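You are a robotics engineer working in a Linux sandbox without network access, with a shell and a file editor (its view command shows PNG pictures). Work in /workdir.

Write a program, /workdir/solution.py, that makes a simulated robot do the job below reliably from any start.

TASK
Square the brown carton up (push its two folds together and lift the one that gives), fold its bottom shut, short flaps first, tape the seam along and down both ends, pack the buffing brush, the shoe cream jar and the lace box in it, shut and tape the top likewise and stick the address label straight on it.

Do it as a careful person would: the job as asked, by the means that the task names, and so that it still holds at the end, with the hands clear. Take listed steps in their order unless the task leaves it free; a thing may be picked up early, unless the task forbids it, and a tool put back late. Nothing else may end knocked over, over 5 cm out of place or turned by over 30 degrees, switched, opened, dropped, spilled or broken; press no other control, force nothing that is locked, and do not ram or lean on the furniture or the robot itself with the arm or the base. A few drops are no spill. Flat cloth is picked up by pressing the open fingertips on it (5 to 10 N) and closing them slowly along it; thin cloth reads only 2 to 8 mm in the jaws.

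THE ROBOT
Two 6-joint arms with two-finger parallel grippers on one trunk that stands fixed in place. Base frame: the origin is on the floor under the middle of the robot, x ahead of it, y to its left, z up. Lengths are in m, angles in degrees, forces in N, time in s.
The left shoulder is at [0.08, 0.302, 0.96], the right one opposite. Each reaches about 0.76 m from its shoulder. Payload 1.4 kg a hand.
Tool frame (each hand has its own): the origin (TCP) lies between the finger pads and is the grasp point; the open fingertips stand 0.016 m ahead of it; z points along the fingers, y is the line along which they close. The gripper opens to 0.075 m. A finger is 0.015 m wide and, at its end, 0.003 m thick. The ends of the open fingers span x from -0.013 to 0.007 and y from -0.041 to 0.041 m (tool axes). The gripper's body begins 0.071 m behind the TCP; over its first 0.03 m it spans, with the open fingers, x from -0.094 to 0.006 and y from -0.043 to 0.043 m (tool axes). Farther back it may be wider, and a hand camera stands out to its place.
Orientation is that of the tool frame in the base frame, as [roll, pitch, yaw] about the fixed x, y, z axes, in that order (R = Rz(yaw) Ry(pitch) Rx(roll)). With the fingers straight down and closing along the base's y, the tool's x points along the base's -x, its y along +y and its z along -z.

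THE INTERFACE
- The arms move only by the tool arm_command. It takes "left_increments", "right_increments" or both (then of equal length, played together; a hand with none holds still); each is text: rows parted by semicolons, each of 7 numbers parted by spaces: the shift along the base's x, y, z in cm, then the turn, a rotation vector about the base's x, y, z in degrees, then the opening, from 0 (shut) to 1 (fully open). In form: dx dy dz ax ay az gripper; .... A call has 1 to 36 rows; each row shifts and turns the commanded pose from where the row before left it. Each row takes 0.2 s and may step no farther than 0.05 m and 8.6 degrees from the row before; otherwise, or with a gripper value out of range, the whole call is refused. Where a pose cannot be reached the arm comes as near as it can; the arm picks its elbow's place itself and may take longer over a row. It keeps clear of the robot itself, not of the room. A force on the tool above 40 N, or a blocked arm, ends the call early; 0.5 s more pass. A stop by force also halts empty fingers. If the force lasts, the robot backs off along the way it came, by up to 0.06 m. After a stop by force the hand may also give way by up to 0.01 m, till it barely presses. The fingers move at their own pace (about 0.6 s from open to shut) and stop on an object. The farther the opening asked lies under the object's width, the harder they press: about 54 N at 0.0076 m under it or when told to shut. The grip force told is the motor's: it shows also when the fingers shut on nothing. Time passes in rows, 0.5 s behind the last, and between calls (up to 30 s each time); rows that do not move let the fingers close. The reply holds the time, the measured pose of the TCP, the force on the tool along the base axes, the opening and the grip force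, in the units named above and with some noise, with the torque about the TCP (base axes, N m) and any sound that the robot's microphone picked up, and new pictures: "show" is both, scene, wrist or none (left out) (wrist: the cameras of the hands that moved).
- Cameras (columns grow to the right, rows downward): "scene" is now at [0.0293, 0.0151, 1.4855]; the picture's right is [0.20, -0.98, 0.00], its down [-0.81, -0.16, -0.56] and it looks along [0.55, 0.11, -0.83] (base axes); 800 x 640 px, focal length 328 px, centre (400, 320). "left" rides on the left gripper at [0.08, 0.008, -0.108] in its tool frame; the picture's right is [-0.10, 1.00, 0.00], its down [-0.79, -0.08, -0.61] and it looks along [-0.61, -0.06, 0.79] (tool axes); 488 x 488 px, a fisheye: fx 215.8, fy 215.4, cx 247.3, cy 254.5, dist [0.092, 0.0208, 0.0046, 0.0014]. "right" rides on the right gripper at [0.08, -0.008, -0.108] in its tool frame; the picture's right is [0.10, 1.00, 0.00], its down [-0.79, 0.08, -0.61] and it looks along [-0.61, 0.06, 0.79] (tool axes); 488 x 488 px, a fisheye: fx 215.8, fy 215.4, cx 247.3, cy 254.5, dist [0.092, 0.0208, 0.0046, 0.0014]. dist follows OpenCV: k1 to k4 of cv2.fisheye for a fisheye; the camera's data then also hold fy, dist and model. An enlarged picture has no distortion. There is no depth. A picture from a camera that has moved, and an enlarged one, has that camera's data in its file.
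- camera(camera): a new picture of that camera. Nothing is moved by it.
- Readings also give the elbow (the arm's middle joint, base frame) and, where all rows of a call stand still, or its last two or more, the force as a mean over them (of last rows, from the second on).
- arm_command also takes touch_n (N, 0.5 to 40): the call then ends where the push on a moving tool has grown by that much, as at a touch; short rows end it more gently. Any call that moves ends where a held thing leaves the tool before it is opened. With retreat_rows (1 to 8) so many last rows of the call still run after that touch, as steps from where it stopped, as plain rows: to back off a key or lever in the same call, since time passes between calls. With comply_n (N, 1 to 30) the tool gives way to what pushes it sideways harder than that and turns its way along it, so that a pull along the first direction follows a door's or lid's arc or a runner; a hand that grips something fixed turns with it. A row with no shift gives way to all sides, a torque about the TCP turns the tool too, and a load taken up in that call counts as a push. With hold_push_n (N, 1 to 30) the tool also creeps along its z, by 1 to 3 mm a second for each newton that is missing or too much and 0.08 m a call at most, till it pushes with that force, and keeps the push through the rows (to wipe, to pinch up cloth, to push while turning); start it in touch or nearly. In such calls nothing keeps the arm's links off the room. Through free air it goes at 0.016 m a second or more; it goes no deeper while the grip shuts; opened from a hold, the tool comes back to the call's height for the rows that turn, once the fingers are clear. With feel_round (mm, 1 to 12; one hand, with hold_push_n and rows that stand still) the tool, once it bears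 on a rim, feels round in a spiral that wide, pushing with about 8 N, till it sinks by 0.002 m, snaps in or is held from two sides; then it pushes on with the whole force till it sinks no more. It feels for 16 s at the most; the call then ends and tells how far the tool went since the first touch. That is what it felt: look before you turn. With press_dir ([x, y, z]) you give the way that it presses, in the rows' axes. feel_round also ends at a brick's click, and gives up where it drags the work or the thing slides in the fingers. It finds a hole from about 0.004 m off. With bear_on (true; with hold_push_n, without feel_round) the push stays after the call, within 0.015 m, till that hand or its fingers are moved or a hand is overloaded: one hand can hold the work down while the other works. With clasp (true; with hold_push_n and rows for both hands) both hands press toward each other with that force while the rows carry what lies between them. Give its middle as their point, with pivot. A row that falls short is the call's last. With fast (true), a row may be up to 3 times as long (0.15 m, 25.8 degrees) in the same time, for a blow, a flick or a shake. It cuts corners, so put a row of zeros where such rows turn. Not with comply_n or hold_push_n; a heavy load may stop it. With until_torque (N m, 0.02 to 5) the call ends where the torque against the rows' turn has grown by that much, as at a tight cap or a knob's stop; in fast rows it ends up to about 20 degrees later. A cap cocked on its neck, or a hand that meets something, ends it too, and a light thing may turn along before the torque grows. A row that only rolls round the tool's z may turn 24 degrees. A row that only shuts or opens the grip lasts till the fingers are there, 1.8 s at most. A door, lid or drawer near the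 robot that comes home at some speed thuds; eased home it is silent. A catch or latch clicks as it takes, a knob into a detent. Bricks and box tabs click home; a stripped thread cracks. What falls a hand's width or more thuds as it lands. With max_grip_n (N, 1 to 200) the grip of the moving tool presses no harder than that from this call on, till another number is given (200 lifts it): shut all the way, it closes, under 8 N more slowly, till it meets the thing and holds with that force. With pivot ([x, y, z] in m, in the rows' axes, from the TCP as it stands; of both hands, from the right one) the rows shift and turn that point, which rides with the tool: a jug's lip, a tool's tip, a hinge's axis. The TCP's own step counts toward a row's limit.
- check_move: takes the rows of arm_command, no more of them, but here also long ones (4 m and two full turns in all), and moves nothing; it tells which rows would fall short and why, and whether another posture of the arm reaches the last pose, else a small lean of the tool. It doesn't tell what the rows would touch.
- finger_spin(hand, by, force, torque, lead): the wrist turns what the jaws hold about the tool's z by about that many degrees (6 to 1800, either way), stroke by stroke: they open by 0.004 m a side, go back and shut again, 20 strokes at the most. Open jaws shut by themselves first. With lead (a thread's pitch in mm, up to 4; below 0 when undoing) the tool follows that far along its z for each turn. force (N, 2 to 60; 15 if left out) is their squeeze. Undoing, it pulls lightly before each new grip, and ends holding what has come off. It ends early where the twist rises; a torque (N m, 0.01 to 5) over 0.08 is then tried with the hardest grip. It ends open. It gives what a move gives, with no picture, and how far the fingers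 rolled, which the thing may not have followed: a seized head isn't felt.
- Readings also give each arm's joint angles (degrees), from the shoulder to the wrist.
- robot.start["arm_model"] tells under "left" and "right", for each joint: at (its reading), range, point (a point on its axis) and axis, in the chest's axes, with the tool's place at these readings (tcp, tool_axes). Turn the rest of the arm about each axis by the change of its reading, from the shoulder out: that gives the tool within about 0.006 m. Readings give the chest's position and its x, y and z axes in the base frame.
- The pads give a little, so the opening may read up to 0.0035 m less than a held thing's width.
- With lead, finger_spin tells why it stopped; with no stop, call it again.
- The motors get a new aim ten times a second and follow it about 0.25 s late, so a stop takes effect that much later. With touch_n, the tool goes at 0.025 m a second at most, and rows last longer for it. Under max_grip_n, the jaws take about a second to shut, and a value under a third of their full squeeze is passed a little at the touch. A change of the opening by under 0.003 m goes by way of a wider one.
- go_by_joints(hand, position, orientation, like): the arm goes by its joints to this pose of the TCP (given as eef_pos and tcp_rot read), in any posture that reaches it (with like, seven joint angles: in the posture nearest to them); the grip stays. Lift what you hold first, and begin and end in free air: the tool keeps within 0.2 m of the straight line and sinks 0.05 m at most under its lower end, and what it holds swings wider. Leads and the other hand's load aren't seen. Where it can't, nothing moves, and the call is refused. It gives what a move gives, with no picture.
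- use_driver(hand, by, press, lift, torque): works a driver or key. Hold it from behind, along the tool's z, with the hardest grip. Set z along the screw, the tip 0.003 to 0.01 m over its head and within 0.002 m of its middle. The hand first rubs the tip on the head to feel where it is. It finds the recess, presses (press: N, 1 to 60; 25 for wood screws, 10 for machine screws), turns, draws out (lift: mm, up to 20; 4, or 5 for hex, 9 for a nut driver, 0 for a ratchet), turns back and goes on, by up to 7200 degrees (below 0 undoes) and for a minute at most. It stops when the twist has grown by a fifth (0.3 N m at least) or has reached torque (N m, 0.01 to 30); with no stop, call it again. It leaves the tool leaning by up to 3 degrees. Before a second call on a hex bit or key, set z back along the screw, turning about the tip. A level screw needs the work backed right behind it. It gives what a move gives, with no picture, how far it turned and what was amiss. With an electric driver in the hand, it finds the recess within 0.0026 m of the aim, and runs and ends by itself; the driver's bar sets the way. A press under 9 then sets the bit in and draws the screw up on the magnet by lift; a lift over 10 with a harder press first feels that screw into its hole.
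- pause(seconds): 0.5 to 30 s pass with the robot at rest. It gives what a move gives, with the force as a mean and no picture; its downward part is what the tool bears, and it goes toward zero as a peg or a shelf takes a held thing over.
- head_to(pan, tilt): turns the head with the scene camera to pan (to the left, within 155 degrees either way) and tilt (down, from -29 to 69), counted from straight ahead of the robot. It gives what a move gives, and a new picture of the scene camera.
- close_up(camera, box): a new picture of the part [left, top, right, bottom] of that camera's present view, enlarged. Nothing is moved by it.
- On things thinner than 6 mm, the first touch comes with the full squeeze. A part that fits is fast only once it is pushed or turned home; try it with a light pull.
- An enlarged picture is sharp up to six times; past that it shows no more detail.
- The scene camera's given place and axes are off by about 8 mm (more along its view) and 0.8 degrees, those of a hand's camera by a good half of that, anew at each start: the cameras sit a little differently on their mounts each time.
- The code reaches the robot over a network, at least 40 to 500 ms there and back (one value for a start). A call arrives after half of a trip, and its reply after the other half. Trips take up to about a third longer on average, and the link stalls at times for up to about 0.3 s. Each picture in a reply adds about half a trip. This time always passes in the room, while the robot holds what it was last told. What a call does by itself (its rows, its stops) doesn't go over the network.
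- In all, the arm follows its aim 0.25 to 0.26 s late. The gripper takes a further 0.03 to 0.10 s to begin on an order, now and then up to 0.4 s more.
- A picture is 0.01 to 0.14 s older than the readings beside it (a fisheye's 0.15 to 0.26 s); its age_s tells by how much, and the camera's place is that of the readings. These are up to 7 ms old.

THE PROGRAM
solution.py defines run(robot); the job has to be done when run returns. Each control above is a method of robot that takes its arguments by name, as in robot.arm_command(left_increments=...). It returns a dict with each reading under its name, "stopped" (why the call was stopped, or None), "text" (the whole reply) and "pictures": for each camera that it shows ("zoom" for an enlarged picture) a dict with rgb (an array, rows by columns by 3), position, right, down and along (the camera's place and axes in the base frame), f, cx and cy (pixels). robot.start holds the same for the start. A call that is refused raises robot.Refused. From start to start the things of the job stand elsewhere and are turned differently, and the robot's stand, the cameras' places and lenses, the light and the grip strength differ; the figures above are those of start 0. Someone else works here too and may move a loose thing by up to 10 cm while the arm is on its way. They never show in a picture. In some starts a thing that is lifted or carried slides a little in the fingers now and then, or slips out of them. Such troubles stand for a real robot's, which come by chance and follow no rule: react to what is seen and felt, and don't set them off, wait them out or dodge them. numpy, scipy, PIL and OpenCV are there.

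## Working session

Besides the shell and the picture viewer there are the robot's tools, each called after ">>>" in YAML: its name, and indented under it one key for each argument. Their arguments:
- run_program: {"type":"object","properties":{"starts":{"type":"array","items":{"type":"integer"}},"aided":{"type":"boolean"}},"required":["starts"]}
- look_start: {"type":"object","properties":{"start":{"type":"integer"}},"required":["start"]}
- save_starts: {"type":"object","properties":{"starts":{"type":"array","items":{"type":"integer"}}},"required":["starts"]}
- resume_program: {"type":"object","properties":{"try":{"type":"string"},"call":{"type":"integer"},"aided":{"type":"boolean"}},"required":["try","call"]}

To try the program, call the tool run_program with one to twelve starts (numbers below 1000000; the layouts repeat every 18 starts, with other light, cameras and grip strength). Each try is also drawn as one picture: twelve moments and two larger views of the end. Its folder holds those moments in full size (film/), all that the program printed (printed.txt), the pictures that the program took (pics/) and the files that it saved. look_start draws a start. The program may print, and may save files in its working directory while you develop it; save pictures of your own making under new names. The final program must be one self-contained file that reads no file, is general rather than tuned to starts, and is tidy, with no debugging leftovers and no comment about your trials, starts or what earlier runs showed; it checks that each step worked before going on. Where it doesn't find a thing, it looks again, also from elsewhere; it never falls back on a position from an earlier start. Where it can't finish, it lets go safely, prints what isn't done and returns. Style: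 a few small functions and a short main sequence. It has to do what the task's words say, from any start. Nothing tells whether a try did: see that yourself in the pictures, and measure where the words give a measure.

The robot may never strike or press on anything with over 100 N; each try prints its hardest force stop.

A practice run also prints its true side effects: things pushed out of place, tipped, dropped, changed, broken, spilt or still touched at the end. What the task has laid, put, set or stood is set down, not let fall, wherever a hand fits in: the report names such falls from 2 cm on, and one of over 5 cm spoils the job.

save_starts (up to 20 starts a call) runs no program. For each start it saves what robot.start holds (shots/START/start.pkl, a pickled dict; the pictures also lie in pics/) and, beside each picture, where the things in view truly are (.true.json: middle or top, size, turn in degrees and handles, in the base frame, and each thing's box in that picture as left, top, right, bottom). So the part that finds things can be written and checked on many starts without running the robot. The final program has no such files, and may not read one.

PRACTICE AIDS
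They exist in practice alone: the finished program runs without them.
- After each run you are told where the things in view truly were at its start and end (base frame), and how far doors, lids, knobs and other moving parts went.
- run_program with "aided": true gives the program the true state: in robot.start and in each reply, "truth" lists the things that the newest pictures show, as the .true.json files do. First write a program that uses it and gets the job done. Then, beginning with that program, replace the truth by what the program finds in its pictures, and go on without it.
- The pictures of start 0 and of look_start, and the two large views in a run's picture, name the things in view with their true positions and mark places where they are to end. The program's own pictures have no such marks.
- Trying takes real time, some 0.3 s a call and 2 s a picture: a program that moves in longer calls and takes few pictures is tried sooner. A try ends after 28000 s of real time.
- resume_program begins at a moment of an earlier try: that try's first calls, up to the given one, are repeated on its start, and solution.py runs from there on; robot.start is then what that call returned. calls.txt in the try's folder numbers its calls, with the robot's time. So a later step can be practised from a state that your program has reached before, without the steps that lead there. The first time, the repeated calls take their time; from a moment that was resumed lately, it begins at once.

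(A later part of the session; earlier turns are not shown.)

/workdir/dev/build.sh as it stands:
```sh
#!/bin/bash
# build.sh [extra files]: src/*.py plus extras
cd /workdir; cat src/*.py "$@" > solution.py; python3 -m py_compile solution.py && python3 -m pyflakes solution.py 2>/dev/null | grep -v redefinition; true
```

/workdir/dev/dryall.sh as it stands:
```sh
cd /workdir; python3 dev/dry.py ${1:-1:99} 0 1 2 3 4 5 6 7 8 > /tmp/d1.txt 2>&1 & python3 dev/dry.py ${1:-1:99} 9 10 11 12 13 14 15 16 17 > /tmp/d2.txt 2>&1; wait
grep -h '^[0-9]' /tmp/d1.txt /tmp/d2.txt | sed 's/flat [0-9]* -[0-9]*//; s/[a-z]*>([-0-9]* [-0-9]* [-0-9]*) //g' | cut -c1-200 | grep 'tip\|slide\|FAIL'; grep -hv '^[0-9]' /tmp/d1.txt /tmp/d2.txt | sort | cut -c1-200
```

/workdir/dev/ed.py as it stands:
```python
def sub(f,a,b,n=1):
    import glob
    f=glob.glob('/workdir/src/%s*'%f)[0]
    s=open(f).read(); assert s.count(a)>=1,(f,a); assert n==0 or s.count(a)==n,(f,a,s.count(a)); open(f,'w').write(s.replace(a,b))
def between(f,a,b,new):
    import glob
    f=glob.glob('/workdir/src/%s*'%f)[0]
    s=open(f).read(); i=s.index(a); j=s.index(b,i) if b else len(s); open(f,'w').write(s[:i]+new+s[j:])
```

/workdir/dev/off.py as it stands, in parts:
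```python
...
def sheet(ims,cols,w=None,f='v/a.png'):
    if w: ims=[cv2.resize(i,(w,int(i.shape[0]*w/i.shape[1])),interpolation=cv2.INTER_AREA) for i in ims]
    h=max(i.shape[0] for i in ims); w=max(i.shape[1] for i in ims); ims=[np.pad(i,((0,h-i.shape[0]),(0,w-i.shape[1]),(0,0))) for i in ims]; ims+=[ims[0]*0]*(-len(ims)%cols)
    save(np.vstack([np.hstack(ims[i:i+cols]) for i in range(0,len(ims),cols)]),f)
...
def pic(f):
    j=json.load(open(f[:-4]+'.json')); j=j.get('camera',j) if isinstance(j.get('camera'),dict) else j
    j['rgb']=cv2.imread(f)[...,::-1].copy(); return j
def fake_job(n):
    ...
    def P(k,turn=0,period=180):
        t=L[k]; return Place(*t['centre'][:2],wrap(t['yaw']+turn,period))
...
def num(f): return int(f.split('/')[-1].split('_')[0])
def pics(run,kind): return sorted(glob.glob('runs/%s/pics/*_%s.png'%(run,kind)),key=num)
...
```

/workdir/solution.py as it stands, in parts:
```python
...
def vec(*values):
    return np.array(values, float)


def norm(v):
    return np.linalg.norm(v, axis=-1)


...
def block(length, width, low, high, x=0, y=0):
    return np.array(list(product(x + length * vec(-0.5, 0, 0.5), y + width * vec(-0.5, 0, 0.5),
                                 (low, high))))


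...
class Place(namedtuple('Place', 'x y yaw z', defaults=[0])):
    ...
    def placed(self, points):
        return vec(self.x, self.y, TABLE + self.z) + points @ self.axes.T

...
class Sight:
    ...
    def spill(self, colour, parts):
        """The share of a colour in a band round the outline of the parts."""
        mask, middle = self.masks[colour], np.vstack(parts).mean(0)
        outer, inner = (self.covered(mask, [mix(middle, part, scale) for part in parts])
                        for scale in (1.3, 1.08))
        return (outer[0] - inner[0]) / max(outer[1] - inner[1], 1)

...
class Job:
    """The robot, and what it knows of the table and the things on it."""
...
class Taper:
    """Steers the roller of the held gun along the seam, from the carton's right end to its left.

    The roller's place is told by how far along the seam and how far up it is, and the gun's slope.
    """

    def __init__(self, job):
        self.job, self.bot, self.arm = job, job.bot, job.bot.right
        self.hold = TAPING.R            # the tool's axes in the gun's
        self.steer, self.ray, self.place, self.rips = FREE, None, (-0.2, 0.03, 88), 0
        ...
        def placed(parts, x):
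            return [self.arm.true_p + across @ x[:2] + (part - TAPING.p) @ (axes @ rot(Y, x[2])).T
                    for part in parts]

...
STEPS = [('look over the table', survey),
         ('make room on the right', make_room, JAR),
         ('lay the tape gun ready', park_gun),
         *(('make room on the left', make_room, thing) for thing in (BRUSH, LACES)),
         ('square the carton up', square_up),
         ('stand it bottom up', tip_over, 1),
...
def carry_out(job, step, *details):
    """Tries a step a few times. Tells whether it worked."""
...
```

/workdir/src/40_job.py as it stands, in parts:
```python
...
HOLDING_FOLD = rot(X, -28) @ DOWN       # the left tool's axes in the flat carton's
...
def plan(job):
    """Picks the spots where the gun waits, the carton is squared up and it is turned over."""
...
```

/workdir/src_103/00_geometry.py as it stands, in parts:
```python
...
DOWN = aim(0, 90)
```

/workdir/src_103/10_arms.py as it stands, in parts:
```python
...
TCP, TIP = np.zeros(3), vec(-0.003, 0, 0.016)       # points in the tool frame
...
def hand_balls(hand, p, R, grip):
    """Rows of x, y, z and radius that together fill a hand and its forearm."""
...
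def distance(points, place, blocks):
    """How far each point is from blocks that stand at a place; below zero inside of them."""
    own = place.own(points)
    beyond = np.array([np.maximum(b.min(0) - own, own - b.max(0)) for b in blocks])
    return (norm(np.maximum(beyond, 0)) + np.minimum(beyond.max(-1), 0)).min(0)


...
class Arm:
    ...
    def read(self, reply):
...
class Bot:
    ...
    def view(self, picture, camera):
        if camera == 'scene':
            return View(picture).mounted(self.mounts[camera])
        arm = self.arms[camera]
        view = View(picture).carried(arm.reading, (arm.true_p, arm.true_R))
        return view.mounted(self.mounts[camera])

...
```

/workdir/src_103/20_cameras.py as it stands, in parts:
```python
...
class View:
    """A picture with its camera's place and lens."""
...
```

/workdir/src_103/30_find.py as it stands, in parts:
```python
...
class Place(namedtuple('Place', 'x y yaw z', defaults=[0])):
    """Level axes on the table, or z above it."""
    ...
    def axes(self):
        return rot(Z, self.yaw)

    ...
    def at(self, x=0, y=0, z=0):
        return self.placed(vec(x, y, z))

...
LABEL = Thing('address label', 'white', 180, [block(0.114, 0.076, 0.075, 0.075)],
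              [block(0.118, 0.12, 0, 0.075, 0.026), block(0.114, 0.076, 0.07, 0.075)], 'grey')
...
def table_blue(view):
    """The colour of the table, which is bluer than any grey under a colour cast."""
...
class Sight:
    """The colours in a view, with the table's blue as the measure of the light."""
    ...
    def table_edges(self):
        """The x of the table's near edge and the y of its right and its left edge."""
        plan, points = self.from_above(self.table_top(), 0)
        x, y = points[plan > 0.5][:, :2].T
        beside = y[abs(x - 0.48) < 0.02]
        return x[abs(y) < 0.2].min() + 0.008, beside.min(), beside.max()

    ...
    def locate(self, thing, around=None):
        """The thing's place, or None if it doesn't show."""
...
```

View /workdir/v/c.png

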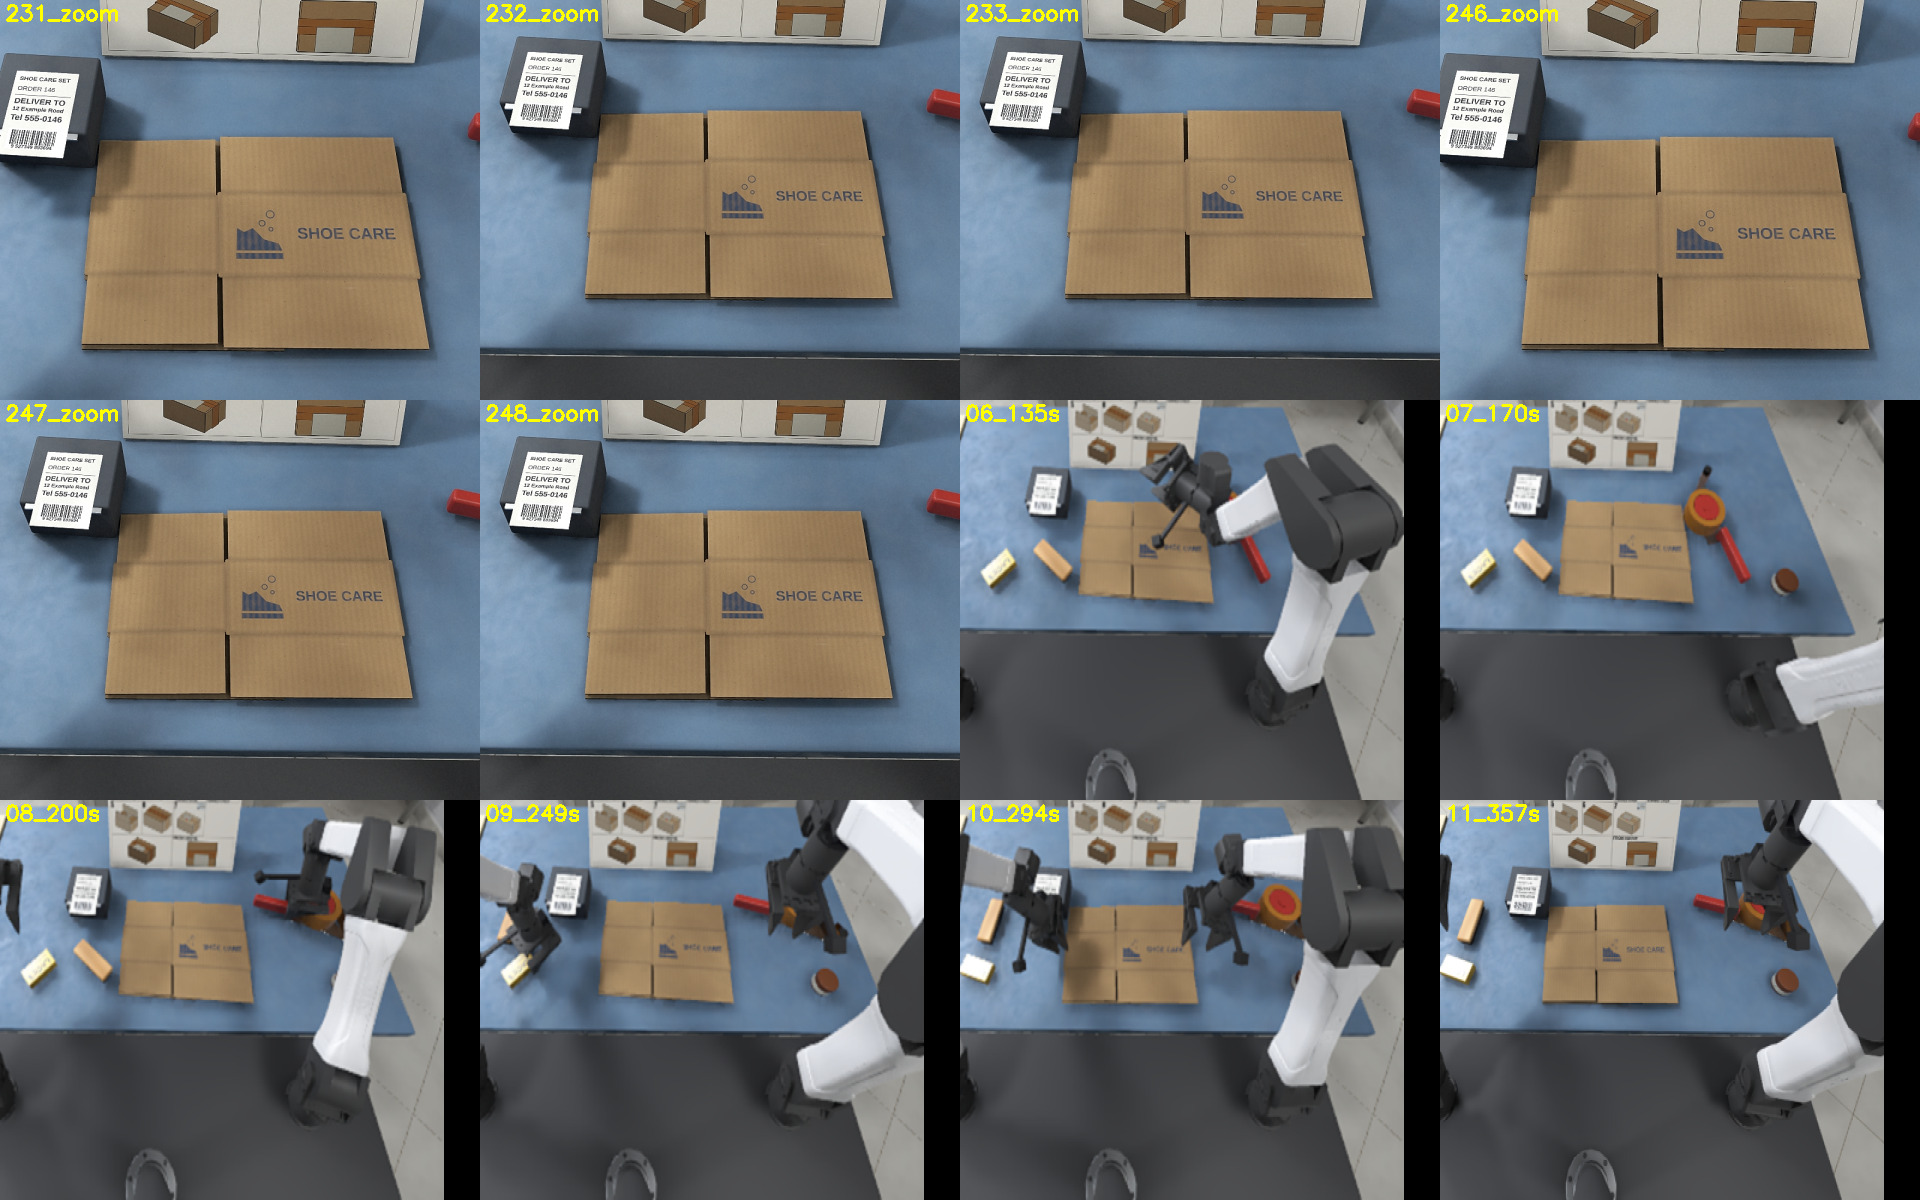

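```bash
cd /workdir; sed -n 112,160p src/50_carton.py; grep -n "def hand_balls" -B14 -A16 src/10_arms.py; cat dev/res.sh; python3 - <<'E'
exec(open('/workdir/dev/off.py').read())
job=fake_job(13); print('spot',job.flat_spot,job.front,job.places[LABEL])
lab=Place(0.496,0.193,-4)
for cx in (0.38,):
  for dx in (-0.01,-0.02,-0.03,-0.04):
    flat=Place(cx,-0.052,0)
    out=[]
    for z in (0.002,0.012,0.025):
        p=flat.at(dx,0.197,z)-flat.axes@HOLDING_FOLD@TIP
        b=hand_balls('left',p,flat.axes@HOLDING_FOLD,0)
        out.append([round(float((distance(b[:,:3],lab,[k])-b[:,3]).min()),4) for k in LABEL.bulk])
    print(cx,dx,out)
print(HOLDING_FOLD, DOWN)
E
grep -h "left hand does not get down" runs/0[6-9]*/printed.txt runs/10*/printed.txt | wc -l; grep -l "left hand does not get down" runs/*/printed.txt
```

```text
    bot.go(right=to(right.p - Z * 0.024, push=along * 1.5 - Z * 4), speed=0.04)
    bot.go([to(left.now() + along * 0.02 + Z * 0.06, push=FREE),
            to(left.now() + along * 0.1 + Z * 0.19)], speed=0.1)
    way = (105, 0), (120, 0), (130, 0.025), (145, 0.06), (130, 0.06), (115, 0.06), (100, 0.06)
    beyond = [to(right.now() + WALL_RISE * (out(angle) - Z) - along * back, push=-Z * 3)
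              for angle, back in way]
    bot.go(right=beyond[:4], speed=0.06)
    bot.pause(6)
    bot.go(right=beyond[4:], speed=0.06)
    bot.go(right=to(right.p + Z * 0.05 - along * 0.03, push=FREE), speed=0.06)
    bot.go(right=to(right.p - along * 0.1))


def square_up(job):
    bot = job.bot
    bot.travel(READY, READY)
    angle = 90 + job.see_carton()[1][0] if job.carton else 0
    if angle < 10:
        angle, job.carton = 0, drag_flat(job)
    take_folds(bot, job.carton, angle, job.fold_height)
    if angle < 20 and not crack(bot, job.carton.axes[:, 1]):
        job.fold_height += 0.0015
        raise Failed('the carton does not open')
    swing(bot, job.carton)
    bot.travel(READY, READY)
    job.carton = Place(*job.carton.at(y=0.05 * cos(angle))[:2], job.carton.yaw)
    require(abs(job.see_carton()[1][0]) < 14, 'the carton does not stay square')
    job.places.pop(FLAT, None)


def clasping(job, goal):
    """The least room for hands that tip the carton by its ends onto the goal, and their poses.

    The lower fingertips press harder, so that the carton's weight helps to turn it.
    """
    start, turns = job.carton._replace(z=0), job.turns

    def pose(hand, t, up=0, out=0, clasp=0, down=0, style=None):
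        s, place, tipped = SIDE[hand], start.towards(goal, t), 90 * t
        (dip, inwards), angle = style or best[hand][1], 90 * turns + tipped
        R, z = place.axes @ rot(Y, tipped), rot(Z, -s * inwards) @ X
        tool, lower = R @ rot(Y, dip) @ frame(z, np.cross(z, s * Z)), Y * s * 0.014
        height = abs(cos(angle)) * HALF_WIDTH + max(sin(angle) * OPEN_END, -sin(angle) * SHUT_END)
        outwards = s * place.axes[:, 1]
        p = place.at(z=height + up) + outwards * (HALF_LENGTH + 0.003 + out) + tool @ lower
        return to(p - R[:, 0] * 0.01 * turns, tool, 0.9, -clasp * outwards - Z * down,
                  at=TIP + lower)

    marks = (0, 0.04, 0.05), (0,), (0.4, AIRBORNE), (0.7, AIRBORNE), (1, AIRBORNE), *LEAVING
66-               -s * roll)
67-
68-
69-def margin(hand, p, R, error=0):
70-    """The least room at a tool pose: for the joints in degrees, for the camera in 2 mm."""
71-    q = joints_for(hand, p, R)
72-    if q is None:
73-        return -99
74-    camera = p + R @ CAMERA
75-    x, _, z = camera - CHEST_CORNER
76-    gap = min(max(x, z), norm(camera - (0.08, 0.3 * SIDE[hand], 0.96)) - 0.095)
77-    return min(*(q - error - LIMITS[:, 0]), *(LIMITS[:, 1] - q + error), q[2] - 22, 500 * gap)
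78-
79-
80:def hand_balls(hand, p, R, grip):
81-    """Rows of x, y, z and radius that together fill a hand and its forearm."""
82-    half = grip * OPENING / 2
83-    balls = [(x, s * (half + y), z, r) for s in (1, -1) for x, y, z, r in (
84-        (-0.003, 0.002, 0.01, 0.006), (-0.03, 0.008, -0.025, 0.012),
85-        (-0.075, 0.016, -0.058, 0.014), (-0.006, 0.016, -0.058, 0.014))]
86-    balls += [(x, y, -0.086, 0.017) for x in (-0.08, -0.044, -0.008) for y in (-0.028, 0.028)]
87-    balls += [(-0.044, 0, -0.125, 0.035), (-0.044, 0, -0.166, 0.045), (*CAMERA, 0.02)]
88-    balls = np.array(balls)
89-    balls[:, :3] = p + balls[:, :3] @ R.T
90-    (_, _, elbow, wrist, knuckle, _), axes = chain(hand, joints_for(hand, p, R))[:2]
91-    motor = knuckle + 0.08 * SIDE[hand] * axes[4]
92-    return np.vstack([balls, (*motor, 0.045), (*wrist, 0.045), (*mix(wrist, elbow, 0.3), 0.04)])
93-
94-
95-def distance(points, place, blocks):
96-    """How far each point is from blocks that stand at a place; below zero inside of them."""
#!/bin/bash
# res.sh "RUN:STEP RUN:STEP" [STOP] [extra]: build a solution that resumes before that step; prints the calls
cd /workdir; python3 - "$@" <<'P'
import sys,pickle,zlib,base64
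B=[]
for a in sys.argv[1].split():
    r,i=a.split(':'); b=open('runs/%s/state%02d.pkl'%(r,int(i)),'rb').read(); print(r,'call',pickle.loads(b)['calls']); B.append(base64.b64encode(zlib.compress(b)))
open('/tmp/res.py','w').write('RESUME=%r\nSTOP=%s\n'%(B,sys.argv[2] if len(sys.argv)>2 else None))
P
dev/build.sh dev/hook.py /tmp/res.py $3
spot Place(x=0.36, y=-0.08, yaw=4, z=0) 0.20053651681587545 Place(x=np.float64(0.4960633346932446), y=np.float64(0.19281366831734725), yaw=-4.0, z=0)
0.38 -0.01 [[0.001, -0.0142], [0.0054, -0.0138], [0.0083, -0.0062]]
0.38 -0.02 [[0.0108, -0.0117], [0.0139, -0.0071], [0.0179, -0.0036]]
0.38 -0.03 [[0.0208, -0.0029], [0.023, 0.0024], [0.0276, 0.0046]]
0.38 -0.04 [[0.0307, 0.0068], [0.0325, 0.0103], [0.0375, 0.014]]
[[-1.      0.      0.    ]
 [-0.      0.8829 -0.4695]
 [-0.     -0.4695 -0.8829]] [[-1.  0.  0.]
 [ 0.  1.  0.]
 [-0.  0. -1.]]
4
runs/104_start175/printed.txt
```

```bash
cd /workdir; python3 - <<'E'
exec(open('/workdir/dev/off.py').read())
r='104_start175'
fs=[f for f in pics(r,'zoom') if 100<num(f)<140]
ov=View(pic(pics(r,'scene')[1])); blue=table_blue(ov); print(blue)
ims=[]
for f in fs:
    S=Sight(View(pic(f)),blue)
    try: e=S.table_edges()
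    except Exception as x: e=None
    print(f.split('/')[-1],S.locate(LABEL),e and np.round(e,3))
    im=cv2.resize(S.view.rgb,(360,360),interpolation=cv2.INTER_AREA); cv2.putText(im,f.split('/')[-1][:-4],(5,20),0,.7,(255,255,0),2); ims.append(im)
sheet(ims,4,None,'v/c.png')
job=fake_job(13)
for front in (0.2,0.22,0.25):
  for lab in (Place(0.496,0.193,-4),Place(0.50,0.20,-4),Place(0.49,0.185,-4),Place(0.505,0.193,0)):
    job.front=front; job.places[LABEL]=lab; plan(job); print(front,lab[:3],job.flat_spot[:3])
E
```

```text
[107. 134. 161.]
122_zoom.png None [ 0.2   -0.574  0.526]
124_zoom.png Place(x=np.float64(0.6315000000000004), y=np.float64(-0.0782499999999994), yaw=np.float64(79.0), z=0) [ 0.2   -0.702  0.526]
125_zoom.png Place(x=np.float64(0.6161250000000004), y=np.float64(-0.0809999999999994), yaw=np.float64(87.75), z=0) [ 0.2   -0.442  0.218]
126_zoom.png None [ 0.224 -0.678 -0.082]
127_zoom.png None None
128_zoom.png Place(x=np.float64(0.4935000000000003), y=np.float64(0.16937500000000083), yaw=np.float64(-4.0), z=0) [ 0.2   -0.154  0.51 ]
129_zoom.png Place(x=np.float64(0.4935000000000003), y=np.float64(0.16975000000000082), yaw=np.float64(-4.0), z=0) [0.204 0.038 0.522]
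130_zoom.png None [ 0.376 -0.31   0.226]
0.2 (0.496, 0.193, -4) (0.36, -0.08, 4)
0.2 (0.5, 0.2, -4) (0.36, -0.065, 4)
0.2 (0.49, 0.185, -4) (0.375, -0.09499999999999997, 8)
0.2 (0.505, 0.193, 0) (0.36, -0.08, 4)
0.22 (0.496, 0.193, -4) (0.36, -0.08, 4)
0.22 (0.5, 0.2, -4) (0.36, -0.065, 4)
0.22 (0.49, 0.185, -4) (0.375, -0.09499999999999997, 8)
0.22 (0.505, 0.193, 0) (0.36, -0.08, 4)
0.25 (0.496, 0.193, -4) (0.36, -0.08, 4)
0.25 (0.5, 0.2, -4) (0.36, -0.065, 4)
0.25 (0.49, 0.185, -4) (0.375, -0.09499999999999997, 8)
0.25 (0.505, 0.193, 0) (0.36, -0.08, 4)
```

View /workdir/v/c.png

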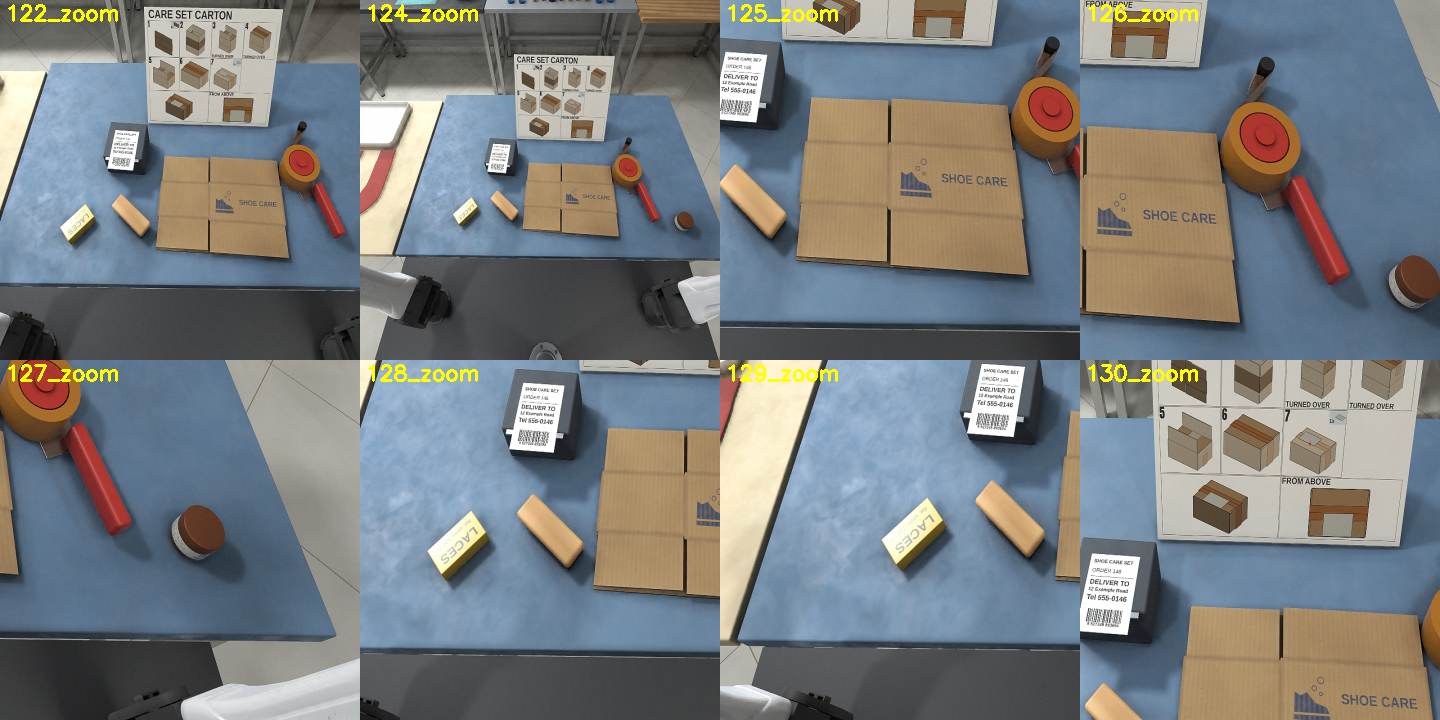

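```bash
cd /workdir; grep -n "grey\|\.ground" src/*.py; cp solution.py dev/solution_104.py; cp -r src src_104; cat > /tmp/lab.py <<'E'
exec(open('/workdir/dev/off.py').read())
from multiprocessing import Pool
cv2.setNumThreads(1)
def one(d):
    r=d.split('/')[1]; n=int(r.split('start')[1])%18
    try:
        t=fake_job(n).places[LABEL]
        sc=pics(r,'scene'); blue=table_blue(View(pic(sc[1])))
        zs=[f for f in pics(r,'zoom') if num(f)>60]
    except Exception as e: return r,repr(e)
    first=num(zs[0]); sv=[f for f in zs if num(f)<first+14]
    out=[]
    for f in (sv[1],sv[7] if len(sv)>7 else sv[-1]):
        S=Sight(View(pic(f)),blue); res=[]
        rgb=cv2.GaussianBlur(S.view.rgb,(0,0),0.8); value=np.float32(rgb*vec(.8,1,1.2)/blue).max(2)
        for k in range(2):
            if k: S.masks['grey']=S.masks['grey']*(value<1)
            try: p=S.locate(LABEL)
            except Failed: p=None
            if p is None: res.append('none'); continue
            err=norm(p.at()-t.at()); sh=[p.placed(q) for q in LABEL.parts]
            res.append('%s%.3f,%.3f,%.0f g%.2f'%('BAD ' if err>0.08 else '',p.x,p.y,p.yaw,S.spill('grey',sh)))
        out.append(' -> '.join(res))
    return r,' | '.join(out)
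ds=sorted(glob.glob('runs/098_*')+glob.glob('runs/10[2-4]_*'))
with Pool(2) as P:
    for x in P.imap(one,ds): print(*x,flush=True)
E
timeout 150 python3 /tmp/lab.py
```

```text
src/20_cameras.py:57:    grey = cv2.cvtColor(view.rgb, cv2.COLOR_RGB2GRAY)
src/20_cameras.py:60:        mask = cv2.circle(np.zeros_like(grey), tuple(map(int, view.centre)), 262, 255, -1)
src/20_cameras.py:63:    points, looks = sift.detectAndCompute(grey, mask)
src/30_find.py:57:              [block(0.118, 0.12, 0, 0.075, 0.026), block(0.114, 0.076, 0.07, 0.075)], 'grey')
src/30_find.py:95:    """The colour of the table, which is bluer than any grey under a colour cast."""
src/30_find.py:142:                     lit=card & (value > 0.9), grey=(sat < 0.25) & ~white & ~table,
src/30_find.py:173:        evidence = self.masks[thing.colour] * self.table_top() - 0.8 * self.masks[thing.ground]
098_start111 0.584,0.368,-6 g0.48 -> 0.584,0.368,-6 g0.43 | 0.583,0.369,-5 g0.35 -> 0.583,0.369,-5 g0.33
098_start112 0.480,0.339,0 g0.55 -> 0.480,0.339,0 g0.47 | 0.479,0.339,0 g0.56 -> 0.479,0.339,0 g0.49
098_start113 0.575,0.245,-4 g0.68 -> 0.575,0.245,-4 g0.66 | 0.575,0.245,-4 g0.75 -> 0.575,0.245,-4 g0.74
098_start114 0.638,0.224,14 g0.90 -> 0.638,0.224,14 g0.89 | 0.637,0.224,15 g0.96 -> 0.637,0.224,15 g0.95
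098_start115 0.430,0.332,-2 g0.59 -> 0.430,0.332,-2 g0.47 | 0.430,0.332,-2 g0.59 -> 0.430,0.332,-2 g0.47
098_start116 0.584,0.335,0 g0.77 -> 0.584,0.335,0 g0.74 | 0.584,0.335,0 g0.81 -> 0.584,0.335,0 g0.73
098_start117 0.547,0.255,-0 g0.74 -> 0.547,0.255,-0 g0.72 | 0.545,0.255,0 g0.76 -> 0.545,0.255,0 g0.76
098_start118 0.495,0.238,1 g0.73 -> 0.495,0.238,1 g0.72 | 0.494,0.238,1 g0.73 -> 0.495,0.238,1 g0.74
098_start119 0.491,0.234,0 g0.71 -> 0.491,0.234,0 g0.70 | 0.490,0.234,0 g0.73 -> 0.489,0.234,-0 g0.71
098_start120 0.483,0.289,0 g0.67 -> 0.483,0.289,0 g0.66 | 0.484,0.289,0 g0.70 -> 0.484,0.289,0 g0.70
098_start121 0.507,0.196,-4 g0.63 -> 0.507,0.196,-4 g0.61 | 0.506,0.196,-4 g0.60 -> 0.506,0.196,-4 g0.60
098_start122 0.515,0.252,-8 g0.65 -> 0.515,0.252,-8 g0.63 | 0.514,0.252,-8 g0.66 -> 0.514,0.252,-8 g0.66
102_start156 0.481,0.282,0 g0.72 -> 0.481,0.282,0 g0.71 | 0.481,0.282,0 g0.72 -> 0.481,0.282,0 g0.72
102_start157 0.489,0.197,-3 g0.34 -> 0.488,0.197,-2 g0.33 | 0.487,0.197,-3 g0.37 -> 0.487,0.197,-3 g0.36
102_start158 0.534,0.243,-8 g0.57 -> 0.534,0.243,-8 g0.54 | 0.534,0.243,-8 g0.55 -> 0.534,0.243,-8 g0.53
102_start159 0.644,0.336,-23 g0.62 -> 0.644,0.336,-23 g0.60 | 0.644,0.336,-22 g0.64 -> 0.644,0.336,-22 g0.64
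102_start160 0.590,0.224,14 g0.39 -> 0.590,0.224,14 g0.36 | 0.588,0.222,13 g0.22 -> 0.588,0.222,13 g0.21
102_start161 0.530,0.294,31 g0.97 -> 0.530,0.294,31 g0.95 | 0.529,0.293,31 g0.96 -> 0.529,0.293,31 g0.96
102_start162 0.595,0.432,14 g0.87 -> 0.595,0.432,14 g0.87 | 0.594,0.431,14 g0.88 -> 0.594,0.431,14 g0.87
102_start163 0.499,0.284,15 g0.78 -> 0.499,0.284,15 g0.56 | 0.499,0.284,15 g0.86 -> 0.499,0.283,15 g0.64
102_start164 0.538,0.341,1 g0.74 -> 0.538,0.341,1 g0.67 | 0.538,0.341,1 g0.77 -> 0.538,0.341,1 g0.68
102_start165 0.569,0.332,-7 g0.74 -> 0.569,0.332,-7 g0.59 | 0.569,0.332,-7 g0.75 -> 0.569,0.332,-7 g0.58
102_start166 0.479,0.320,-0 g0.70 -> 0.479,0.320,-0 g0.69 | 0.478,0.320,0 g0.70 -> 0.478,0.320,0 g0.69
102_start167 0.586,0.243,-4 g0.48 -> 0.586,0.243,-4 g0.46 | 0.586,0.243,-4 g0.52 -> 0.586,0.243,-4 g0.51
103_start168 0.676,0.242,15 g0.88 -> 0.676,0.242,15 g0.86 | 0.676,0.242,15 g0.89 -> 0.676,0.242,15 g0.88
103_start169 0.434,0.331,-2 g0.59 -> 0.434,0.331,-2 g0.57 | 0.433,0.331,-2 g0.59 -> 0.433,0.330,-2 g0.57
103_start170 0.595,0.336,0 g0.80 -> 0.595,0.336,0 g0.79 | 0.595,0.336,0 g0.80 -> 0.595,0.336,0 g0.80
103_start171 0.541,0.235,0 g0.72 -> 0.541,0.235,0 g0.71 | 0.541,0.235,0 g0.79 -> 0.541,0.235,0 g0.78
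103_start172 0.470,0.241,-0 g0.62 -> 0.470,0.241,-0 g0.61 | 0.470,0.241,0 g0.62 -> 0.470,0.241,0 g0.62
103_start173 0.491,0.225,0 g0.69 -> 0.491,0.225,0 g0.68 | 0.489,0.225,-0 g0.69 -> 0.489,0.225,-0 g0.69
103_start174 0.491,0.292,0 g0.59 -> 0.491,0.292,0 g0.58 | 0.491,0.292,0 g0.60 -> 0.491,0.292,0 g0.60
103_start175 BAD 0.632,-0.078,79 g0.29 -> 0.494,0.169,-3 g0.27 | none -> 0.493,0.170,-4 g0.38
103_start176 0.508,0.236,-8 g0.64 -> 0.508,0.236,-8 g0.63 | 0.508,0.236,-8 g0.65 -> 0.508,0.236,-8 g0.64
103_start177 0.647,0.340,-22 g0.61 -> 0.647,0.340,-22 g0.60 | 0.647,0.340,-22 g0.62 -> 0.647,0.340,-22 g0.61
103_start178 0.574,0.202,13 g0.95 -> 0.574,0.202,13 g0.94 | 0.573,0.202,12 g0.95 -> 0.573,0.202,12 g0.94
103_start179 0.554,0.292,31 g0.53 -> 0.553,0.292,30 g0.49 | 0.554,0.292,30 g0.48 -> 0.552,0.291,30 g0.45
104_start162 0.595,0.431,14 g0.87 -> 0.595,0.431,14 g0.86 | 0.595,0.432,14 g0.88 -> 0.595,0.432,14 g0.88
104_start175 BAD 0.632,-0.078,79 g0.29 -> 0.494,0.169,-3 g0.30 | none -> 0.493,0.170,-5 g0.36
104_start180 0.594,0.418,13 g0.84 -> 0.595,0.418,13 g0.83 | 0.595,0.418,13 g0.82 -> 0.595,0.418,13 g0.82
104_start181 0.491,0.277,14 g0.81 -> 0.490,0.277,14 g0.45 | 0.492,0.277,16 g0.88 -> 0.491,0.277,15 g0.54
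```

```bash
cd /workdir; python3 - <<'E'
exec(open('/workdir/dev/ed.py').read())
sub('30',"grey=(sat < 0.25) & ~white & ~table,","dark=(sat < 0.25) & (value < 1) & ~table,")
sub('30',"block(0.114, 0.076, 0.07, 0.075)], 'grey')","block(0.114, 0.076, 0.07, 0.075)], 'dark')")
E
dev/build.sh; cp solution.py dev/solution_final.py; diff dev/solution_104.py solution.py; awk 'length>100' solution.py
cat > /tmp/lab2.py <<'E'
exec(open('/workdir/dev/off.py').read())
cv2.setNumThreads(1)
for d in sorted(glob.glob('runs/10[2-4]_*')):
    r=d.split('/')[1]; n=int(r.split('start')[1])%18
    if 'is packed' not in open(d+'/printed.txt').read(): continue
    t=fake_job(n).places[LABEL]; blue=table_blue(View(pic(pics(r,'scene')[1])))
    zs=pics(r,'zoom'); ns=[num(f) for f in zs]
    g=[i for i in range(1,len(ns)) if ns[i]-ns[i-1]>70 and ns[i]>200][-1]
    S=Sight(View(pic(zs[g+2])),blue); new=S.locate(LABEL,t)
    rgb=cv2.GaussianBlur(S.view.rgb,(0,0),0.8); sat=cv2.cvtColor(np.float32(rgb*vec(.8,1,1.2)/blue),cv2.COLOR_RGB2HSV)[...,1]
    S.masks['dark']=np.float32((sat<0.25)&(S.masks['white']==0)&(S.masks['table']==0)); old=S.locate(LABEL,t)
    print(r,ns[g+2],new and old and np.round(vec(*new[:3])-vec(*old[:3]),4),new and round(norm(new.at()-t.at()),3),flush=True)
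E
(timeout 200 python3 /tmp/lab2.py > /tmp/lab2.txt 2>&1 &)
cat >> solution.py <<'E'


def run(robot):
    job = Job(robot)
    for name, *step in STEPS[:6]:
        print(name, carry_out(job, *step), job.places.get(LABEL), job.flat_spot)
    print('partial test only')
E
python3 -c "
exec(open('/workdir/dev/solution_final.py').read()); print([s[0] for s in STEPS[:6]])"
```

```text
659c659
<               [block(0.118, 0.12, 0, 0.075, 0.026), block(0.114, 0.076, 0.07, 0.075)], 'grey')
---
>               [block(0.118, 0.12, 0, 0.075, 0.026), block(0.114, 0.076, 0.07, 0.075)], 'dark')
744c744
<                      lit=card & (value > 0.9), grey=(sat < 0.25) & ~white & ~table,
---
>                      lit=card & (value > 0.9), dark=(sat < 0.25) & (value < 1) & ~table,
['look over the table', 'make room on the right', 'lay the tape gun ready', 'make room on the left', 'make room on the left', 'square the carton up']
```

>>> resume_program:
  try: "104_start175"
  call: 1

```text
start 175: the program ran to its end; ended at 333 s after 192 calls; force stops 0; side effects: none; picture: runs/105_start175/film.png
truly, at the start (base frame, m): buffing brush middle [0.346, 0.162, 0.757], turned 52.0 degrees; brown carton inside top [0.35, -0.024, 0.818], turned -93.0 degrees; shoe cream jar middle [0.3, -0.527, 0.76], turned -60.0 degrees; lace box middle [0.329, 0.315, 0.752], turned 134.0 degrees; address label middle [0.496, 0.193, 0.815], turned -94.0 degrees; brown carton back bottom flap middle [0.298, -0.171, 0.751], turned to 0.0 degrees (shut 90.0, open 0.0); brown carton left bottom flap middle [0.311, 0.013, 0.748], turned to 0.0 degrees (shut 90.0, open 0.0); brown carton front bottom flap middle [0.306, -0.022, 0.742], turned to 0.0 degrees (shut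 90.0, open 0.0); brown carton back wall middle [0.387, -0.176, 0.751], turned to 178.0 degrees (shut 90.0, open 0.0); brown carton left wall middle [0.396, 0.009, 0.748], turned to 2.0 degrees (shut 90.0, open 0.0); brown carton back top flap middle [0.475, -0.181, 0.751], turned to 0.0 degrees (shut 90.0, open 0.0); brown carton front top flap middle [0.483, -0.031, 0.742], turned to 0.0 degrees (shut 90.0, open 0.0); brown carton left top flap middle [0.481, 0.004, 0.748], turned to 0.0 degrees (shut 90.0, open 0.0); label feeder middle [0.522, 0.191, 0.777], turned -94.0 degrees; red tape gun middle [0.443, -0.365, 0.769], turned 15.0 degrees
truly, at the end (base frame, m): brown carton middle [0.352, -0.043, 0.742], turned -93.0 degrees; buffing brush middle [0.449, 0.364, 0.757], turned -7.0 degrees; brown carton inside top [0.307, -0.041, 0.818], turned -93.0 degrees; shoe cream jar middle [0.3, -0.527, 0.76], turned -60.0 degrees; lace box middle [0.324, 0.374, 0.752], turned 74.0 degrees; address label middle [0.496, 0.193, 0.815], turned -94.0 degrees; brown carton right wall middle [0.346, -0.153, 0.819], turned to 91.2 degrees (shut 90.0, open 0.0); brown carton right bottom flap middle [0.261, -0.15, 0.819], turned to -0.9 degrees (shut 90.0, open 0.0); brown carton right top flap middle [0.431, -0.158, 0.819], turned to -0.0 degrees (shut 90.0, open 0.0); brown carton left bottom flap middle [0.273, 0.074, 0.819], turned to 1.3 degrees (shut 90.0, open 0.0); brown carton back wall middle [0.352, -0.04, 0.895], turned to 88.8 degrees (shut 90.0, open 0.0); brown carton left wall middle [0.357, 0.07, 0.819], turned to 91.2 degrees (shut 90.0, open 0.0); brown carton back bottom flap middle [0.263, -0.035, 0.895], turned to 0.0 degrees (shut 90.0, open 0.0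); label feeder middle [0.522, 0.191, 0.777], turned -94.0 degrees; red tape gun middle [0.492, -0.477, 0.769], turned -105.0 degrees; brown carton back top flap middle [0.441, -0.044, 0.896], turned to -1.2 degrees (shut 90.0, open 0.0)
truly, parts that move: brown carton back bottom flap turns from 90 (shut) to 0 (open) degrees: 0 at the start, 0 to 0 on the way, 0 at the end; brown carton left bottom flap turns from 90 (shut) to 0 (open) degrees: 0 at the start, 0 to 1.3 on the way, 1.3 at the end; brown carton front bottom flap turns from 90 (shut) to 0 (open) degrees: 0 at the start, 0 to 3.7 on the way, 1.3 at the end; brown carton back wall turns from 90 (shut) to 0 (open) degrees: 178 at the start, 45 to 178 on the way, 88.8 at the end; brown carton left wall turns from 90 (shut) to 0 (open) degrees: 2 at the start, 2 to 135 on the way, 91.2 at the end; brown carton back top flap turns from 90 (shut) to 0 (open) degrees: 0 at the start, -6.5 to 0 on the way, -1.2 at the end; brown carton front top flap turns from 90 (shut) to 0 (open) degrees: 0 at the start, 0 to 0 on the way, 0 at the end; brown carton left top flap turns from 90 (shut) to 0 (open) degrees: 0 at the start, 0 to 2.3 on the way, 1.3 at the end
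look over the table True Place(x=np.float64(0.49375000000000036), y=np.float64(0.19050000000000084), yaw=np.float64(-4.0), z=0) Place(x=0.36, y=-0.08, yaw=4, z=0)
make room on the right True Place(x=np.float64(0.49375000000000036), y=np.float64(0.19050000000000084), yaw=np.float64(-4.0), z=0) Place(x=0.36, y=-0.08, yaw=4, z=0)
lay the tape gun ready True Place(x=np.float64(0.49375000000000036), y=np.float64(0.19050000000000084), yaw=np.float64(-4.0), z=0) Place(x=0.36, y=-0.08, yaw=4, z=0)
make room on the left True Place(x=np.float64(0.49375000000000036), y=np.float64(0.19050000000000084), yaw=np.float64(-4.0), z=0) Place(x=0.36, y=-0.08, yaw=4, z=0)
make room on the left True Place(x=np.float64(0.49375000000000036), y=np.float64(0.19050000000000084), yaw=np.float64(-4.0), z=0) Place(x=0.36, y=-0.08, yaw=4, z=0)
square the carton up True Place(x=np.float64(0.49375000000000036), y=np.float64(0.19050000000000084), yaw=np.float64(-4.0), z=0) Place(x=0.36, y=-0.08, yaw=4, z=0)
partial test only
```

```bash
cd /workdir; dev/build.sh; cmp solution.py dev/solution_final.py && echo restored; cat /tmp/lab2.txt
```

```text
restored
102_start156 694 [-0.0001  0.      0.    ] 0.003
102_start157 681 [0. 0. 0.] 0.009
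102_start158 717 [0. 0. 0.] 0.018
102_start159 717 [0. 0. 0.] 0.005
102_start161 713 [0. 0. 0.] 0.011
102_start163 708 [0. 0. 0.] 0.008
102_start164 674 [0. 0. 0.] 0.009
102_start165 696 [-0.0005  0.      0.5   ] 0.009
102_start166 669 [0. 0. 0.] 0.015
103_start168 803 [0. 0. 0.] 0.027
103_start169 712 [0. 0. 0.] 0.013
103_start170 721 [0. 0. 0.] 0.013
103_start171 686 [0. 0. 0.] 0.008
103_start172 696 [0. 0. 0.] 0.013
103_start173 676 [0. 0. 0.] 0.013
103_start174 713 [0. 0. 0.] 0.012
103_start176 732 [0. 0. 0.] 0.01
103_start177 702 [0. 0. 0.] 0.009
103_start178 682 [0. 0. 0.] 0.012
103_start179 715 [0. 0. 0.] 0.014
104_start162 689 [0. 0. 0.] 0.014
104_start180 690 [0. 0. 0.] 0.004
104_start181 724 [0. 0. 0.] 0.018
```

```bash
cd /workdir; cat > /tmp/chk3.py <<'E'
exec(open('/workdir/dev/off.py').read())
ims=[]
for n in (162,180,181):
    r='104_start%d'%n; fs=pics(r,'zoom'); ns=[num(f) for f in fs]
    def lab(im,t):
        im=cv2.resize(im[...,::-1],(400,400),interpolation=cv2.INTER_AREA); cv2.putText(im,'%d %s'%(n,t),(5,25),0,.8,(255,255,0),2); return im
    g=[i for i in range(1,len(ns)) if ns[i]-ns[i-1]>70 and ns[i]>200]
    last=[num(f) for f in pics(r,'left')][-1]
    ims+=[lab(cv2.imread(fs[g[0]]),'bottom'),lab(cv2.imread(fs[[i for i,k in enumerate(ns) if k>last][1]]),'packed'),lab(cv2.imread(fs[-3]),'top'),lab(cv2.imread('runs/%s/film.png'%r)[680:880,1000:1200],'right end')]
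sheet(ims,4,None,'v/a.png')
E
python3 /tmp/chk3.py; python3 -c "
import importlib.util as u; s=u.spec_from_file_location('s','/workdir/solution.py'); m=u.module_from_spec(s); s.loader.exec_module(m); print(m.run, len(m.STEPS))"; grep -c "def run(robot)" solution.py; grep -n "open(\|pickle\|truth\|partial\|imwrite" solution.py; head -30 solution.py; tail -9 solution.py; timeout 200 bash dev/dryall.sh 2>&1 | tail -8; cmp solution.py dev/solution_final.py && echo final
```

```text
<function run at 0x7f2fd05cbc40> 29
1
"""Squares up, tapes, packs and labels a shipping carton with two arms.

Lengths are in m, angles in degrees and forces in N, all in the base frame unless said otherwise.
"""
from collections import namedtuple
from contextlib import contextmanager, suppress
from dataclasses import dataclass
from itertools import product

import cv2
import numpy as np
from scipy.optimize import least_squares
from scipy.spatial.transform import Rotation

X, Y, Z = np.eye(3)
TABLE = 0.74
SIDE = {'left': 1, 'right': -1}
OTHER = {'left': 'right', 'right': 'left'}


class Failed(Exception):
    """A step did not have the effect that it should have."""


def require(condition, complaint):
    if not condition:
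        raise Failed(complaint)


# ---------------------------------------------------------------- geometry


def run(robot):
    job = Job(robot)
    for number, (_, *step) in enumerate(STEPS):
        if not carry_out(job, *step):
            print('Not done:', '; '.join(dict.fromkeys(name for name, *_ in STEPS[number:])))
            return
    print('The carton is packed, taped and labelled.')
('stand it bottom up', 'travel l', 'carry:186<tip_over') 2:4 3:7 4:4 6:6 7:1
('stand it bottom up', 'travel l', 'carry:186<tip_over') 9:4 16:4 17:4
('stand it upright', 'near l label', 'carry:184<tip_over') 13:2b6
('stand it upright', 'near l label', 'carry:185<tip_over') 10:4b6 11:4b6 13:3b6
('tape the bottom', 'give l', 'shut_long_flaps:432<seal') 0:-4 1:-4 2:-4 3:-4 4:-4 5:-4 6:-4 7:-4 8:-4
('tape the bottom', 'give l', 'shut_long_flaps:432<seal') 9:-4 10:-4 11:-4 12:-4 13:-4 14:-4 15:-4 16:-4 17:-4
('tape the top', 'give l', 'shut_long_flaps:432<seal') 0:-9 1:-9 2:-9 3:-9 4:-9 5:-9 6:-9 7:-9 8:-9
('tape the top', 'give l', 'shut_long_flaps:432<seal') 9:-9 10:-9 11:-9 12:-9 13:-9 14:-9 15:-9 16:-9 17:-9
final
```

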